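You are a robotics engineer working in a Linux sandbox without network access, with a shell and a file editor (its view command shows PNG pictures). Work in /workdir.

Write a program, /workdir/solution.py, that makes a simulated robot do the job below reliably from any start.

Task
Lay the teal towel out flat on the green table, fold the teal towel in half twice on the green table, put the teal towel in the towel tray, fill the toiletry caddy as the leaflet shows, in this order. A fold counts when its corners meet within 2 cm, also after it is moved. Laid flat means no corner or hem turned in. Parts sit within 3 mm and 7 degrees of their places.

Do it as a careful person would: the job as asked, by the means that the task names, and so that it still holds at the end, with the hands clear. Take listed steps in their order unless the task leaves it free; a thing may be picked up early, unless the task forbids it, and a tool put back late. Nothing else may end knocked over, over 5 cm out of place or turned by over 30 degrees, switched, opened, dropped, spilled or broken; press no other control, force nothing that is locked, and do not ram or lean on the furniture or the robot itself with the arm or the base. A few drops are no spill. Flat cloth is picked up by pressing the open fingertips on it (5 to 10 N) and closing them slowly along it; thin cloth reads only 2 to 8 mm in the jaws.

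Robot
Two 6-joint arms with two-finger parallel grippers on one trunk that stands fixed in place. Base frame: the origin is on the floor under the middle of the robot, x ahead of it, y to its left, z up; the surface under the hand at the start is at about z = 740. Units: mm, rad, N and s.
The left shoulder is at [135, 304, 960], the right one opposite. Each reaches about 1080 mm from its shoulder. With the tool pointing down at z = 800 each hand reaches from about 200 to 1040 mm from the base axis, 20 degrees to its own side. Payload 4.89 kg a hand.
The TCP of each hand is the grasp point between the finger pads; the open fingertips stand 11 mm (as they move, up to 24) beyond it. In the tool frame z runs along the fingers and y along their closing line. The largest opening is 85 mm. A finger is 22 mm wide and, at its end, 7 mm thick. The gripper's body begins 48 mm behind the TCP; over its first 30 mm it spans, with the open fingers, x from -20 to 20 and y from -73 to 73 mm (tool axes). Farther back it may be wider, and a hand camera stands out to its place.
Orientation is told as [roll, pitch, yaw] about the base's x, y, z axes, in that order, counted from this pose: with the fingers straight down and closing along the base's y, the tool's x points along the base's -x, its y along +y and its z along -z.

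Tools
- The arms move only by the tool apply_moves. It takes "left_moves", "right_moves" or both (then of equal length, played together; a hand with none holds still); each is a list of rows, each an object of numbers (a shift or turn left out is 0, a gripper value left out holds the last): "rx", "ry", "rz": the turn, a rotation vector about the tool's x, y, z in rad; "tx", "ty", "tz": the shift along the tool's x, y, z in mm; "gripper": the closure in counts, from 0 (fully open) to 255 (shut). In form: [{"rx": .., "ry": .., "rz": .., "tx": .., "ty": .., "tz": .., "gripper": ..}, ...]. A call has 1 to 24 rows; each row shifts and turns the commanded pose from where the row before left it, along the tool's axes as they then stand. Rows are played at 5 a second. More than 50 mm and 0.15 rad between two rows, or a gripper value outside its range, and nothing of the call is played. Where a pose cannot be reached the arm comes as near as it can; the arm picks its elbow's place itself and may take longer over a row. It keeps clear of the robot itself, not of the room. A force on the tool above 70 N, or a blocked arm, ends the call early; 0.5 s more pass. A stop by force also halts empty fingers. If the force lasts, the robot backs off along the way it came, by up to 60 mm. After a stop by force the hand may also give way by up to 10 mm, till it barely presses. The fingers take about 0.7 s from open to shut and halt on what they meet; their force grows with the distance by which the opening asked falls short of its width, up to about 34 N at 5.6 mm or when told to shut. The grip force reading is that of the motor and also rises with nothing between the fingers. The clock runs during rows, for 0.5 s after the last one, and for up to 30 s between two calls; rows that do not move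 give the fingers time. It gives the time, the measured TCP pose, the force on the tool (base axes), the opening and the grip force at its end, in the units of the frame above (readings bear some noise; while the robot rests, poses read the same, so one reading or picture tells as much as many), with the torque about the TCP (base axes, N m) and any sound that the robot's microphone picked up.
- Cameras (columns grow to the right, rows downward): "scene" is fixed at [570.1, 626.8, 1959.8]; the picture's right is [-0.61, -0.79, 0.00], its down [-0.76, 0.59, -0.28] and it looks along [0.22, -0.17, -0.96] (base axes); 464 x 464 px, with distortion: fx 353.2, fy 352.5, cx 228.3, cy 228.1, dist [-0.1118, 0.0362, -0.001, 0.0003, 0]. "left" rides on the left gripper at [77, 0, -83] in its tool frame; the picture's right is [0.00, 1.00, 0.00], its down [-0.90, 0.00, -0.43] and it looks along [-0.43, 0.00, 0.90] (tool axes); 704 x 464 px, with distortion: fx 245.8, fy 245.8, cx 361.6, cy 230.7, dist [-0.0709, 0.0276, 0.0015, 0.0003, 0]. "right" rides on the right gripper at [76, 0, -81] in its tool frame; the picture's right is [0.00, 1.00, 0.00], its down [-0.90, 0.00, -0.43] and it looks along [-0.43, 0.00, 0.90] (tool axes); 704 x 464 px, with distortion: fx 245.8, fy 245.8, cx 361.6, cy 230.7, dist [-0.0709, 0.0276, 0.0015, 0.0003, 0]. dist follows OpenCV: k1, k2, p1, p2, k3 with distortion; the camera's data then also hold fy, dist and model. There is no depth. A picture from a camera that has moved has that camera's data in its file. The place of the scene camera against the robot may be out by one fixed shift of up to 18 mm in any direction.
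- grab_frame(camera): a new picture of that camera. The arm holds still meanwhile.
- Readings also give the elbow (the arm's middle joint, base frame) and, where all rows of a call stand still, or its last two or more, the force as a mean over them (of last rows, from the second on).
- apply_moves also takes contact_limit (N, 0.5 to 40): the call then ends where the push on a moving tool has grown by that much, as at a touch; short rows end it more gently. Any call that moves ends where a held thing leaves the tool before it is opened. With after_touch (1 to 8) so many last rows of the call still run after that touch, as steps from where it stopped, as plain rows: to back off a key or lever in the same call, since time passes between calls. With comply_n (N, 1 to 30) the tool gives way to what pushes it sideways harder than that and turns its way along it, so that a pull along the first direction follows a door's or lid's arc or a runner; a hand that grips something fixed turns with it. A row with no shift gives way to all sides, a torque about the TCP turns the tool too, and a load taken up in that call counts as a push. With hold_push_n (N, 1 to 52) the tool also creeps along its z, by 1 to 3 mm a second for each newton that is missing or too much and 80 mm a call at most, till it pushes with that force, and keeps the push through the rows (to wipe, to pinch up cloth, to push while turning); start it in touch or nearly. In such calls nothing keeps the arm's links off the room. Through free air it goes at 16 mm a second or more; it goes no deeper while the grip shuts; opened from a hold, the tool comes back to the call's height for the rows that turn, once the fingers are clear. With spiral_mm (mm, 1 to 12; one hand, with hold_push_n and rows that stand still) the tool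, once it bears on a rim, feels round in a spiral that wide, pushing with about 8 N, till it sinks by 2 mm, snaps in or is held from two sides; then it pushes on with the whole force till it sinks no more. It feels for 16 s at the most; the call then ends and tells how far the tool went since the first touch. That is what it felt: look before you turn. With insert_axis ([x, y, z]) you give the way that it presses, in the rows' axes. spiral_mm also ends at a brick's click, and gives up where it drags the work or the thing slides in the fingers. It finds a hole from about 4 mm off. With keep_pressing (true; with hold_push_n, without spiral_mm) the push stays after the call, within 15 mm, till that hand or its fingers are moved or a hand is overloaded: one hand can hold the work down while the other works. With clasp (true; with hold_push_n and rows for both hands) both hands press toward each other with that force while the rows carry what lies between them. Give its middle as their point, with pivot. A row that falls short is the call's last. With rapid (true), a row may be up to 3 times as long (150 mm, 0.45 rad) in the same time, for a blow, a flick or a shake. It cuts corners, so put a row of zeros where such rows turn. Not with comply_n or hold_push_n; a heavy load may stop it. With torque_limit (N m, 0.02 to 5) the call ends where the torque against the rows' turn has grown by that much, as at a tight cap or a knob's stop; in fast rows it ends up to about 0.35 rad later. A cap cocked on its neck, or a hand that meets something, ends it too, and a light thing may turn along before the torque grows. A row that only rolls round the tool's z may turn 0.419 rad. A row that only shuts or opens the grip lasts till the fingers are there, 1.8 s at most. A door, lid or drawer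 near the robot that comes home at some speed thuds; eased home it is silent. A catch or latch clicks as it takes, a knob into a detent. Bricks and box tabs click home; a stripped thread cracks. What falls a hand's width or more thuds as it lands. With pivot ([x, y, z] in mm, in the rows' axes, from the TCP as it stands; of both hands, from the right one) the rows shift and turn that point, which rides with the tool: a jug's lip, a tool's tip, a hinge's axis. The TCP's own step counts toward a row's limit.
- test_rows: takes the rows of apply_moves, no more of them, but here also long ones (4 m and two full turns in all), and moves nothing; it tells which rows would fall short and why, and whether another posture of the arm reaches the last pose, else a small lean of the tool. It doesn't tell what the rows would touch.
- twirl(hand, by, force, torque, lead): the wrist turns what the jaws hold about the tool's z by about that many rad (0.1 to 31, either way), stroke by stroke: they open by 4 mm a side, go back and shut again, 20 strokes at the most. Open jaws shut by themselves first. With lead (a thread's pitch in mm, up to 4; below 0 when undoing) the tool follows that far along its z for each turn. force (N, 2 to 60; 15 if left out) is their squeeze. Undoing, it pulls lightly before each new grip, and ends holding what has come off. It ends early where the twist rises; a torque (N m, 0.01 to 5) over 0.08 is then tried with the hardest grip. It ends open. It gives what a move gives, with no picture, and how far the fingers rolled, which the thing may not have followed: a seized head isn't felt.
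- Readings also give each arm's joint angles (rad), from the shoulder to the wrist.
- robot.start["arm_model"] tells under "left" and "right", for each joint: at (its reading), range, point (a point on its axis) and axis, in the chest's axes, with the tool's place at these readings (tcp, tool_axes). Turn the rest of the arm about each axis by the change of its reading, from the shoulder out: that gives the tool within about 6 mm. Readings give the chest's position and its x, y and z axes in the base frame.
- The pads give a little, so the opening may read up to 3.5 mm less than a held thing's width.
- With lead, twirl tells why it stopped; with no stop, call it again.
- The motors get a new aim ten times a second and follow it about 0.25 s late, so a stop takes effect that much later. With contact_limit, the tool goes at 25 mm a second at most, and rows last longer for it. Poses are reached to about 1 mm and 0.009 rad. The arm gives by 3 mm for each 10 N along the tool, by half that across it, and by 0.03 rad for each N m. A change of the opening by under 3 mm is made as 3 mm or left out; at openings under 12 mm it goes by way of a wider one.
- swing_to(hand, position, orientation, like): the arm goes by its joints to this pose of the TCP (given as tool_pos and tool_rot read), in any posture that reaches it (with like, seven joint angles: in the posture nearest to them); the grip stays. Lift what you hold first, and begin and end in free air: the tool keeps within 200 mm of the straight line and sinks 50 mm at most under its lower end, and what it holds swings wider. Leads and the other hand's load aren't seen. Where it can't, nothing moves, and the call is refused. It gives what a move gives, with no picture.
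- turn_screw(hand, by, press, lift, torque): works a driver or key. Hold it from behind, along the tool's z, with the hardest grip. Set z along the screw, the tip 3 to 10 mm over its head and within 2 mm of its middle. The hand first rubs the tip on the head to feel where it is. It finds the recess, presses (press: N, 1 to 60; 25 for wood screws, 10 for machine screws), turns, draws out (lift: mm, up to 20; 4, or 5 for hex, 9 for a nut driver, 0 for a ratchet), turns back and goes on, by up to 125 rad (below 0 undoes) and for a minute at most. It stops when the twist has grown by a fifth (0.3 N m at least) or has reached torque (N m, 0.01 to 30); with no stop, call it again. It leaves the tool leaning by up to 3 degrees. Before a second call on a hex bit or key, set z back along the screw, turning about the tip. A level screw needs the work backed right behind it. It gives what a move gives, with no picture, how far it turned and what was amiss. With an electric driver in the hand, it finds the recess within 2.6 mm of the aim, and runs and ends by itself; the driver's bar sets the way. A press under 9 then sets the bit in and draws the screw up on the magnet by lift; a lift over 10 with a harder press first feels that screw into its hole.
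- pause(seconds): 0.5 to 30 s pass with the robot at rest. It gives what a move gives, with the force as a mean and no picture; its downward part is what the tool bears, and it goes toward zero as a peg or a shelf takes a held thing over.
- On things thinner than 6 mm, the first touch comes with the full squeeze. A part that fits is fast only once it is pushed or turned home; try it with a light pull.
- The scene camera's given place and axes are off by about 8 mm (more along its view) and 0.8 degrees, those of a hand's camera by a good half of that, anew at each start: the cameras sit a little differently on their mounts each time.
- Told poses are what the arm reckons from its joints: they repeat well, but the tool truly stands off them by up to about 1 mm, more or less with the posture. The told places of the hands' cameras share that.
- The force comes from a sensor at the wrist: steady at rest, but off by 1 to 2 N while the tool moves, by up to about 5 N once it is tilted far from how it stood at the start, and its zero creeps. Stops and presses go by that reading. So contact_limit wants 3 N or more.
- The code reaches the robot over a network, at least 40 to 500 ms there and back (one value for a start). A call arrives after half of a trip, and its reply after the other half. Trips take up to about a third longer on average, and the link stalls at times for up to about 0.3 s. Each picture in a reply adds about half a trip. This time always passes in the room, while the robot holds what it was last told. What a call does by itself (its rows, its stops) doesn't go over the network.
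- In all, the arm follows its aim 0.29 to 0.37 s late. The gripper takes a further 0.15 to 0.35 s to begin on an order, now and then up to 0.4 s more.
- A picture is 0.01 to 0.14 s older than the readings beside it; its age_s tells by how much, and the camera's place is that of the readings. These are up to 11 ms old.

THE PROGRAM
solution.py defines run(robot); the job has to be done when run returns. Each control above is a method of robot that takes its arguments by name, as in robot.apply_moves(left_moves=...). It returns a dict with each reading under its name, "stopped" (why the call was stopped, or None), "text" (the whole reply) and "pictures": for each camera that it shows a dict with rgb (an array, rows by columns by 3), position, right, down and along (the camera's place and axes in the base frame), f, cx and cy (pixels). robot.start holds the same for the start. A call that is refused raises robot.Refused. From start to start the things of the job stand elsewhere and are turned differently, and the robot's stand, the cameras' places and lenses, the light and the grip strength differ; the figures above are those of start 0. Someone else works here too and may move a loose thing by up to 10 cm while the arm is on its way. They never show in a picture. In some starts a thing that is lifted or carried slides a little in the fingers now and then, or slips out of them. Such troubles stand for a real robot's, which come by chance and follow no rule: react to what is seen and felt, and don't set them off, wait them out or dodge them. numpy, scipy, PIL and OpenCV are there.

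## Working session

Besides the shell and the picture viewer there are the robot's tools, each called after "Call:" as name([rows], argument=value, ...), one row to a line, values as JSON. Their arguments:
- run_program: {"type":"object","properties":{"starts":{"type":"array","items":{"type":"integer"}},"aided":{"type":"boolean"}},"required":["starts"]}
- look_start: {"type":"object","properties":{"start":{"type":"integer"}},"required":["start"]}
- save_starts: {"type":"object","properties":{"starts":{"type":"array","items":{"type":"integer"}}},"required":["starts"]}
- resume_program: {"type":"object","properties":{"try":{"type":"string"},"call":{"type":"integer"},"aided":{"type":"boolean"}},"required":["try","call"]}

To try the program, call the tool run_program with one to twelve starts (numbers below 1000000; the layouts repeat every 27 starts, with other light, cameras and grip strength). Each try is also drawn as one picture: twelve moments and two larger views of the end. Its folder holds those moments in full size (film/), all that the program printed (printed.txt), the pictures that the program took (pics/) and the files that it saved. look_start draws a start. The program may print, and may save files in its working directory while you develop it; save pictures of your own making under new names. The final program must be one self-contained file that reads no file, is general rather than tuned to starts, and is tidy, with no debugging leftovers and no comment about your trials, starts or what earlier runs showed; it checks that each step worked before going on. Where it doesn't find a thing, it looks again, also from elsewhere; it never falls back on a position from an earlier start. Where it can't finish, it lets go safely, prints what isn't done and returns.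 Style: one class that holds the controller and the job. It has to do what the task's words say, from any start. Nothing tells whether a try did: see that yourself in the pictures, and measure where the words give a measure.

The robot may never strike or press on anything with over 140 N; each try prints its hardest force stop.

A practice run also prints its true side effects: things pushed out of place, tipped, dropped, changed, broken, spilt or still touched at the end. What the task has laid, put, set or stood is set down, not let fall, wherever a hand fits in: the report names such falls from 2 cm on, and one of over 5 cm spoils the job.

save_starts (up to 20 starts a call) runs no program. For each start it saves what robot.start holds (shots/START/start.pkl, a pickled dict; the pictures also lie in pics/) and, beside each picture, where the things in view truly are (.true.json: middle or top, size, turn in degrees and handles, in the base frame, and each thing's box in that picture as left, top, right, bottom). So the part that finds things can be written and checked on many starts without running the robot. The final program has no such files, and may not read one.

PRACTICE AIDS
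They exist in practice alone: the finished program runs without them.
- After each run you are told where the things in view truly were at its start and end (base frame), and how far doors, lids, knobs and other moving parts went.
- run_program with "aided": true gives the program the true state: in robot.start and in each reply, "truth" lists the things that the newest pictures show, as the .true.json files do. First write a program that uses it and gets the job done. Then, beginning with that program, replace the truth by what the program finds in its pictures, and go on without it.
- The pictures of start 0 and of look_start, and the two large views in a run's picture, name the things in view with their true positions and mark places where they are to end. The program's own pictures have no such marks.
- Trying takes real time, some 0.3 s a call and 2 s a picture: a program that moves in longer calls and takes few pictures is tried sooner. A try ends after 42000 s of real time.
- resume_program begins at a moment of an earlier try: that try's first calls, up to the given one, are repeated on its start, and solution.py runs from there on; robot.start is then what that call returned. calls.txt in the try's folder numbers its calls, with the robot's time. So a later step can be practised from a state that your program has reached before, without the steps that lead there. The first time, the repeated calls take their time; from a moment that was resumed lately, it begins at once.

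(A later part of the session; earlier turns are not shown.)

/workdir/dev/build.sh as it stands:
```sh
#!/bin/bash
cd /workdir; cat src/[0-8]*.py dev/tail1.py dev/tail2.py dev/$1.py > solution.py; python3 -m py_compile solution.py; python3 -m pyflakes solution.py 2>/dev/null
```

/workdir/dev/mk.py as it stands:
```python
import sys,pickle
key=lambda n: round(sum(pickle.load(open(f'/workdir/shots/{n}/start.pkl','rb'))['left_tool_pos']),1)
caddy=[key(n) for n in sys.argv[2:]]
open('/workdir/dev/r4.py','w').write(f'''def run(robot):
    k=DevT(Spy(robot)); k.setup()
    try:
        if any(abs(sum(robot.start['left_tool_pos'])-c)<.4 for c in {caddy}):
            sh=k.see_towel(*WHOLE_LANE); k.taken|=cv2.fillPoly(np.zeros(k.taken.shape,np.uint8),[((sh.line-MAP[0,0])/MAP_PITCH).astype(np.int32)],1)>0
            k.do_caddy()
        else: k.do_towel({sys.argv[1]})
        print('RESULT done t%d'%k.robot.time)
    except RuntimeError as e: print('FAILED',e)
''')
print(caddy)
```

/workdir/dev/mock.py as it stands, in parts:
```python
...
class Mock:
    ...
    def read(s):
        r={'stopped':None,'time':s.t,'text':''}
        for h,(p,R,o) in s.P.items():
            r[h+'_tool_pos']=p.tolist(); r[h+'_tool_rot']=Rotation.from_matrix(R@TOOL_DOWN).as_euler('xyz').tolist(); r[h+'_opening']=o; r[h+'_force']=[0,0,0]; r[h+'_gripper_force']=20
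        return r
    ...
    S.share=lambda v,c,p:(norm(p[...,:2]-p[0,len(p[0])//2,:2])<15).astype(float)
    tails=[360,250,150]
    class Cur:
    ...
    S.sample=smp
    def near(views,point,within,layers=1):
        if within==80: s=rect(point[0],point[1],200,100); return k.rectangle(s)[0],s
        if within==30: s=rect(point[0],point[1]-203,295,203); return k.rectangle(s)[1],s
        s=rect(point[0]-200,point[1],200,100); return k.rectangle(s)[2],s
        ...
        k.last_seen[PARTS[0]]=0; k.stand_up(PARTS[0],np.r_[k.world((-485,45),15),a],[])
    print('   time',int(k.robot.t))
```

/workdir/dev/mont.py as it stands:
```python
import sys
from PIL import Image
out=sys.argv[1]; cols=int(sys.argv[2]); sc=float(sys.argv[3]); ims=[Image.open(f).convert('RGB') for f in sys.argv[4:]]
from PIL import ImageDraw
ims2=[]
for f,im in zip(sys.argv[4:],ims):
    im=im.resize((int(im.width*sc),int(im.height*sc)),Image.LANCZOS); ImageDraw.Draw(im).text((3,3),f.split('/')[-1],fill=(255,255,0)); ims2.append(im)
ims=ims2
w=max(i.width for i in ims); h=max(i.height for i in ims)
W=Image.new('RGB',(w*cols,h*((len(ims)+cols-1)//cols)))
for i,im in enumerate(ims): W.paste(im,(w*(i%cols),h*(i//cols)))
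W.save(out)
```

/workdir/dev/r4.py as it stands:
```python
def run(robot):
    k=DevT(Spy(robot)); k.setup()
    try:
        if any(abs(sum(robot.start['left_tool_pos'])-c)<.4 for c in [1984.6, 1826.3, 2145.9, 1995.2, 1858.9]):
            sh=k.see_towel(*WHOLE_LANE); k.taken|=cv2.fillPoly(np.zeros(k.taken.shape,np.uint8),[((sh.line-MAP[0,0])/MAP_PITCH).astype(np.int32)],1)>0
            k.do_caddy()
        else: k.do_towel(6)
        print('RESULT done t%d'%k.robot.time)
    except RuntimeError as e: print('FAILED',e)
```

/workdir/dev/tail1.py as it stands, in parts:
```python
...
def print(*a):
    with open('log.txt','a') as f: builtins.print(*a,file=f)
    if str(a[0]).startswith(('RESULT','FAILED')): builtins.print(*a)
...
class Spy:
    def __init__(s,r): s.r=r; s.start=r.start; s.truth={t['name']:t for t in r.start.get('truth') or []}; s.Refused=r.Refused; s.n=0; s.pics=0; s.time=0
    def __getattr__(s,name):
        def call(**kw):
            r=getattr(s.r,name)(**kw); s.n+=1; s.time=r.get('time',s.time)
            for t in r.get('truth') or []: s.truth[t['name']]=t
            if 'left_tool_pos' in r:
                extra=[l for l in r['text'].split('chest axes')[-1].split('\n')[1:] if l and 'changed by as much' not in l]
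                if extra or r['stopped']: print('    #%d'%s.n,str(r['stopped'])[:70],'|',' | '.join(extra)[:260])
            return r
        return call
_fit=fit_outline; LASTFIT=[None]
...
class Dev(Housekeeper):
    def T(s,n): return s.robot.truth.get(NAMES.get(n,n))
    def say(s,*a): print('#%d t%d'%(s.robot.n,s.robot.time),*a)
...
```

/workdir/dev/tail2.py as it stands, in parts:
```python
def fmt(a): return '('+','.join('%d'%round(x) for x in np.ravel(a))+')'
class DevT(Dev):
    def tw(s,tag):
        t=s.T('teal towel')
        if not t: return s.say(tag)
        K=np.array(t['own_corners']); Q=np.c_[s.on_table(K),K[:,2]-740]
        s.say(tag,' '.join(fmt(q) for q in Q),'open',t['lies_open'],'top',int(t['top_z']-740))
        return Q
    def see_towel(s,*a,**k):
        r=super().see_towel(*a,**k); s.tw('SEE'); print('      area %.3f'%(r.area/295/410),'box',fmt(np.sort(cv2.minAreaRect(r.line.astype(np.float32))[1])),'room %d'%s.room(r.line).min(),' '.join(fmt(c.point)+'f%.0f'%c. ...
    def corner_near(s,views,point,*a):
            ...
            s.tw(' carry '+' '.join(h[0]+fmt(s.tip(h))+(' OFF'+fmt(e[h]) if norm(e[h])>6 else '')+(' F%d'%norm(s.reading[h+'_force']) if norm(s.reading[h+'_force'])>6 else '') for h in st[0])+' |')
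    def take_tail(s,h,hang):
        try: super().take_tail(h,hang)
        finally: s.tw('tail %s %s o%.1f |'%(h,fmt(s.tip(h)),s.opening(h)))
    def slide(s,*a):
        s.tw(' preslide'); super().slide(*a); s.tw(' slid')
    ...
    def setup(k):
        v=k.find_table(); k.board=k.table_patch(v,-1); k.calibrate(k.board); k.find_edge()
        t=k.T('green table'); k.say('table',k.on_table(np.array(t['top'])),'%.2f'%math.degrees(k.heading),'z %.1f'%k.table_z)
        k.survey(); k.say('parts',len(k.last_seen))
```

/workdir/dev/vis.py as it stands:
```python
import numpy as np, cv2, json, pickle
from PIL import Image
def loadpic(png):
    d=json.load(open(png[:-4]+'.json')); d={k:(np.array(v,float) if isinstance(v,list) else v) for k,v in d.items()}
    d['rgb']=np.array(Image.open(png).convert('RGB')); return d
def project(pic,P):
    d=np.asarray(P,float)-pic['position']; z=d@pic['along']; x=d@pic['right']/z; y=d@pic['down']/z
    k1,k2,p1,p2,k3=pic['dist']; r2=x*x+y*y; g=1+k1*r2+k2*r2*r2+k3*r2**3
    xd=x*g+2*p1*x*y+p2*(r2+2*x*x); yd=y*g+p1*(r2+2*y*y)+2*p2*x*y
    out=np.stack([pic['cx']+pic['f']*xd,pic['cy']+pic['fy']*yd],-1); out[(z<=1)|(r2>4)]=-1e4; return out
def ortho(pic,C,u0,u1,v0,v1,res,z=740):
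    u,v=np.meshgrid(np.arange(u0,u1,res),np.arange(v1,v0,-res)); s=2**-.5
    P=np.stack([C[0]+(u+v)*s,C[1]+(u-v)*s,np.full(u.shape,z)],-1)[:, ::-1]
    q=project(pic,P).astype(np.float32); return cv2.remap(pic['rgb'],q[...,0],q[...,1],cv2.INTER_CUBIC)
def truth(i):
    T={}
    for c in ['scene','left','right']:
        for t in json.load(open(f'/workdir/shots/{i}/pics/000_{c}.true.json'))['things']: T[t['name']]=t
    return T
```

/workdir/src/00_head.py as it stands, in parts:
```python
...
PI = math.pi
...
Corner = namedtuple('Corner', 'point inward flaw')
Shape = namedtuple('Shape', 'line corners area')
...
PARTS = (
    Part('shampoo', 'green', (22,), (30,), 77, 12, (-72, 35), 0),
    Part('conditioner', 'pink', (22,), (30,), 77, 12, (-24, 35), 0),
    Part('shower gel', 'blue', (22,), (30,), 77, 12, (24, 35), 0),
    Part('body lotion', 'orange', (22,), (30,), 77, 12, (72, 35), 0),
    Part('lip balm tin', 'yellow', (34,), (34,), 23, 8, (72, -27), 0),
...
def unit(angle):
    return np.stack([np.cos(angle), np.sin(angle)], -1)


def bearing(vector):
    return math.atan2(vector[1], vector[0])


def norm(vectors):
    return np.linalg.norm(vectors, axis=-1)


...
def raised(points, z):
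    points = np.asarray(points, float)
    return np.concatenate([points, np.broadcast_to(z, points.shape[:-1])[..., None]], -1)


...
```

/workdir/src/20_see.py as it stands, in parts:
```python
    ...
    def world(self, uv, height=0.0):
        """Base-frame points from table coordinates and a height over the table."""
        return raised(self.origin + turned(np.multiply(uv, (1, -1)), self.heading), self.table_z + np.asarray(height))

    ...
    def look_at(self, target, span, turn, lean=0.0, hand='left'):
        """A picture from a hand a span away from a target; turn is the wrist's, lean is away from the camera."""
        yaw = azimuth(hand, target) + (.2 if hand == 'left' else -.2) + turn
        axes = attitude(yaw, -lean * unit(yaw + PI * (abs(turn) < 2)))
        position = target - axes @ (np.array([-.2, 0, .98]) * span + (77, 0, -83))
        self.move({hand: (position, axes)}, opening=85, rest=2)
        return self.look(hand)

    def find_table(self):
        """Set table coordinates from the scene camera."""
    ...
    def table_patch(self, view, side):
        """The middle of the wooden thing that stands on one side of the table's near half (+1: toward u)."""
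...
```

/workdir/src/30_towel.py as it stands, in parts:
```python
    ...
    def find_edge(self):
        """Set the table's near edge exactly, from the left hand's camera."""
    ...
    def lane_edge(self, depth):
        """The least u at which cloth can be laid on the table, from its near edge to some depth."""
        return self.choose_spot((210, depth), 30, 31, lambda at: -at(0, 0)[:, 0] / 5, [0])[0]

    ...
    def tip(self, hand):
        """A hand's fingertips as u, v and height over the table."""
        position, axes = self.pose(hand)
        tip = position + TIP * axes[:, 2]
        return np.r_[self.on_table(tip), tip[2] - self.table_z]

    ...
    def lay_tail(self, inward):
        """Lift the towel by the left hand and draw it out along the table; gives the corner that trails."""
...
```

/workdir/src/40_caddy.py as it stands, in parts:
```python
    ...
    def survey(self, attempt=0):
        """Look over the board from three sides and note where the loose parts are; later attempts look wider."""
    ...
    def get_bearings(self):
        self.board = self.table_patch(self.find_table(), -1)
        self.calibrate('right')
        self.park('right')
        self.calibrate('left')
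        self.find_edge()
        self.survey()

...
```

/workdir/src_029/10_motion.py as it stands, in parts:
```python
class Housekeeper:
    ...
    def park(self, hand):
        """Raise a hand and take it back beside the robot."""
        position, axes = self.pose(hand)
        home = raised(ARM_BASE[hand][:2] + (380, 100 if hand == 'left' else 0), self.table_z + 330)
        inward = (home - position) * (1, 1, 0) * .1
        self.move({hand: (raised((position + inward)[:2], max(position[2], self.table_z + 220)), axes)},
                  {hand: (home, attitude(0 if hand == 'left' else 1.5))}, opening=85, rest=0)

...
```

View /tmp/m.png

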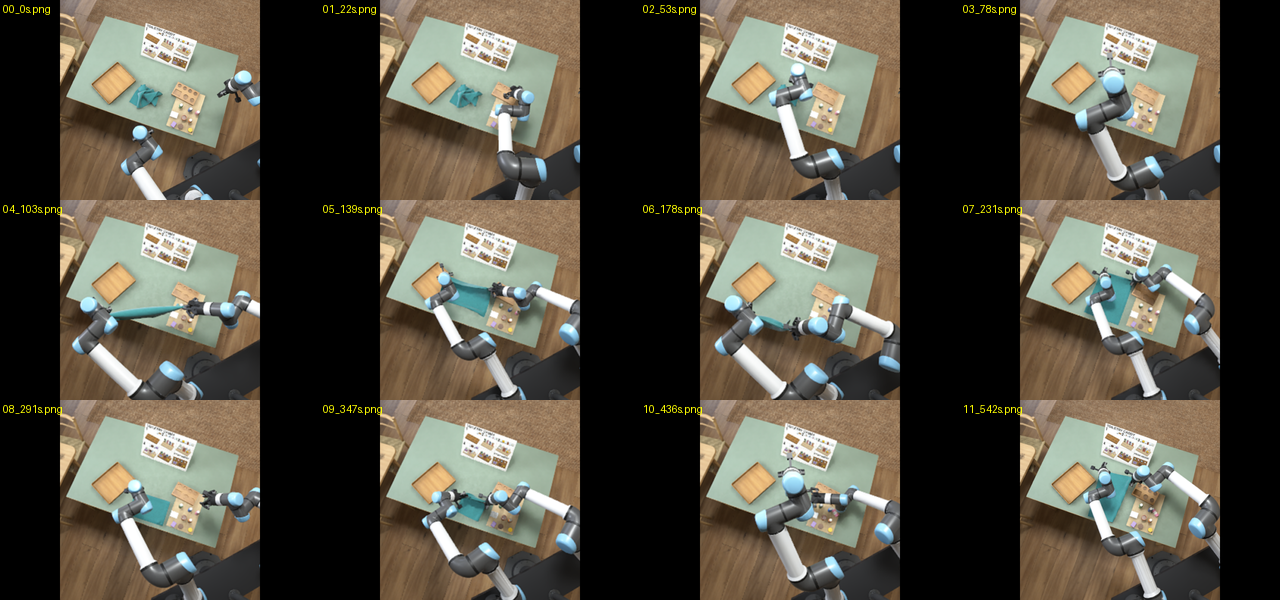

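```bash
cd /workdir; P=runs/029_start15/pics; python3 dev/mont.py /tmp/m.png 4 .42 $P/154_left.png $P/179_left.png $P/187_left.png $P/200_right.png $P/213_right.png $P/224_right.png $P/235_left.png $P/247_left.png
```

```text
(no output)
```

View /tmp/m.png

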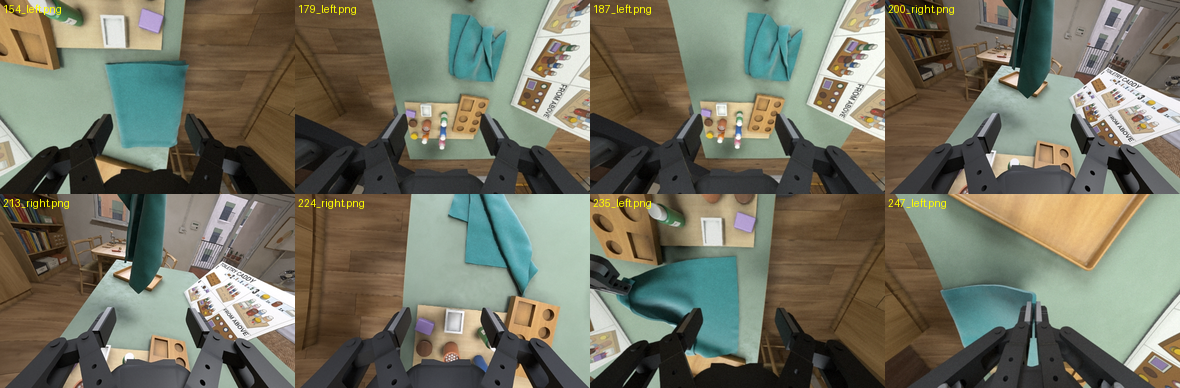

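```bash
cd /workdir; python3 - <<'E'
p='dev/tail1.py'; s=open(p).read()
s=s.replace("""            for t in r.get('truth') or []: s.truth[t['name']]=t
""","""            for t in r.get('truth') or []:
                s.truth[t['name']]=t
                if s.watch and 'centre' in t and 'towel' not in t['name']:
                    o=s.was.setdefault(t['name'],t)
                    if norm(np.subtract(t['centre'],o['centre']))>3: print('RESULT MOVED #%d'%s.n,t['name'],np.subtract(t['centre'],o['centre']).round().tolist()); s.was[t['name']]=t
""")
s=s.replace("s.pics=0;","s.pics=0; s.was={}; s.watch=True; s.hard='';")
s=s.replace("""                if extra or r['stopped']:""","""                hard=[l for l in extra if 'hardest press' in l]; extra=[l for l in extra if 'hardest press' not in l]
                if hard and hard[0]!=s.hard: s.hard=hard[0]; print('RESULT #%d'%s.n,hard[0])
                if extra or (r['stopped'] and not kw.get('contact_limit')):""")
open(p,'w').write(s)
p='dev/tail2.py'; s=open(p).read()
a=s.index("    def take_tail("); b=s.index("    def slide(")
s=s[:a]+'''    def lay_tail(s,*a):
        r=super().lay_tail(*a); s.say('tail',fmt(r.point),'f%.0f'%r.flaw,'in %.0f'%math.degrees(bearing(r.inward)),'d %.0f'%norm(s.tip('left')-raised(r.point,0))); return r
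    def do_caddy(s):
        s.robot.watch=False; super().do_caddy()
    def calibrate(s,h):
        super().calibrate(h); s.say('cal',h,s.caddy*[1,1,1,57.3],s.mount[h]*[1,1,1,57.3,57.3,57.3],'%.2f'%LASTFIT[0][1])
    def save(s):
        import pickle,zlib
        open('state.bin','wb').write(zlib.compress(pickle.dumps({k:({PARTS.index(p):x for p,x in v.items()} if k=='last_seen' else v) for k,v in s.__dict__.items() if k in('mount','tints','table_z','origin','heading','board','caddy','tray','taken','last_seen')})))
    def load(s,blob):
        import pickle,zlib,base64
        s.__dict__.update(pickle.loads(zlib.decompress(base64.b64decode(blob)))); s.last_seen={PARTS[i]:x for i,x in s.last_seen.items()}
'''+s[b:]
s=s.replace("r=super().see_towel(*a,**k); s.tw('SEE');","r=super().see_towel(*a,**k); s.save(); s.tw('SEE');")
s=s.replace("""        v=k.find_table(); k.board=k.table_patch(v,-1); k.calibrate(k.board); k.find_edge()
""","""        k.get_bearings()
""").replace("k.survey(); k.say('parts'","k.say('parts'")
open(p,'w').write(s)
p='dev/mk.py'; s=open(p).read()
s=s.replace("k=DevT(Spy(robot)); k.setup()","k=DevT(Spy(robot)); k.variant=int(any(abs(sum(robot.start['left_tool_pos'])-c)<.4 for c in {var})); print('RESULT variant',k.variant); k.setup()")
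s=s.replace("caddy=[key(n) for n in sys.argv[2:]]","caddy=[key(n) for n in sys.argv[2:] if n[0]!='v']; var=[key(n[1:]) for n in sys.argv[2:] if n[0]=='v']")
open(p,'w').write(s)
p='dev/mock.py'; s=open(p).read()
a=s.index("    tails=[360"); b=s.index("    def near(")
s=s[:a]+'''    k.variant=i%2; real_trace=S.trace
    def fake_trace(m):
        if I.stack()[1].function!='lay_tail': return real_trace(m)
        return Shape(None,[Corner(np.array([k.lane_edge(100)+25,92.]),unit(.5),3)],1)
    S.trace=fake_trace
    for h in ('right','left'):
        c=T['toiletry caddy']; k.look_at(k.world((-330,270)),330,PI/2,hand=h)
        for turn,lean in ((2.5,0),(.5,0),(.5,.5),(-1.3,.5),(-1.7,0)): k.look_at(np.r_[c['centre'][:2],769],210,turn,lean,h)
        k.park(h)
'''+s[b:]
s=s.replace("    print('   time',int(k.robot.t))","    print('   time',int(k.robot.t)); S.trace=real_trace")
open(p,'w').write(s)
E
python3 dev/mk.py 6 v13 v1 v16 v12 v7 v20; dev/build.sh r4; python3 dev/mock.py 0 1 2 5 9 12 13 15 22 20 2>&1 | cut -c1-170
```

```text
[]
0 flat [-197.   46.    0.] fold [-209.   14.    0.]
Traceback (most recent call last):
  File "/workdir/dev/mock.py", line 58, in <module>
    print('   lane',k.lane_edge(),'room',k.room(s.line).min().round(),k.room(srect(fo,295,205).line).min().round()); assert k.is_flat(s)
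                    ~~~~~~~~~~~^^
TypeError: Housekeeper.lane_edge() missing 1 required positional argument: 'depth'
```

```bash
cd /workdir; sed -i 's/k.lane_edge(),/k.lane_edge(100),k.lane_edge(215),/' dev/mock.py; python3 dev/mock.py 0 1 2 5 9 12 13 15 22 20 2>&1 | cut -c1-170
```

```text
0 flat [-197.   46.    0.] fold [-209.   14.    0.]
   lane -197.0 -197.0 room 24.0 12.0
   reach left 169 -0.67 [('stand_up', 1254)] [-486.   34.] 37
   reach left 168 -0.67 [('set_fingers', 385), ('stand_up', 1255)] [-485.   35.] 28
   time 667
1 flat [-209.   46.    0.] fold [-212.   14.    0.]
   lane -197.0 -197.0 room 12.0 9.0
   time 670
2 flat [-197.   28.    0.] fold [-197.   14.    0.]
   lane -197.0 -197.0 room 24.0 24.0
   time 667
5 flat [-203.   28.    0.] fold [-197.   14.    0.]
   lane -197.0 -197.0 room 18.0 24.0
   time 665
9 flat [-197.   46.    0.] fold [-197.   14.    0.]
   lane -197.0 -197.0 room 24.0 24.0
   time 668
12 flat [-167.   28.    0.] fold [-158.   14.    0.]
   lane -197.0 -164.0 room 9.0 50.0
   time 669
13 flat [-197.   46.    0.] fold [-209.   14.    0.]
   lane -197.0 -197.0 room 24.0 12.0
   reach left 169 -0.67 [('stand_up', 1254)] [-486.   34.] 37
   reach left 168 -0.67 [('set_fingers', 385), ('stand_up', 1255)] [-485.   35.] 28
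   time 667
15 flat [-176.   28.    0.] fold [-203.   14.    0.]
   lane -203.0 -203.0 room 10.0 24.0
   time 666
22 flat [-167.    81.4   -6.9] fold [-209.   14.    0.]
   lane -197.0 -173.0 room 21.0 12.0
   reach left 169 -0.67 [('stand_up', 1254)] [-486.   34.] 37
   reach left 168 -0.67 [('set_fingers', 385), ('stand_up', 1255)] [-485.   35.] 28
   time 671
20 flat [-200.   28.    0.] fold [-203.   14.    0.]
   lane -197.0 -197.0 room 21.0 20.0
   time 669
```

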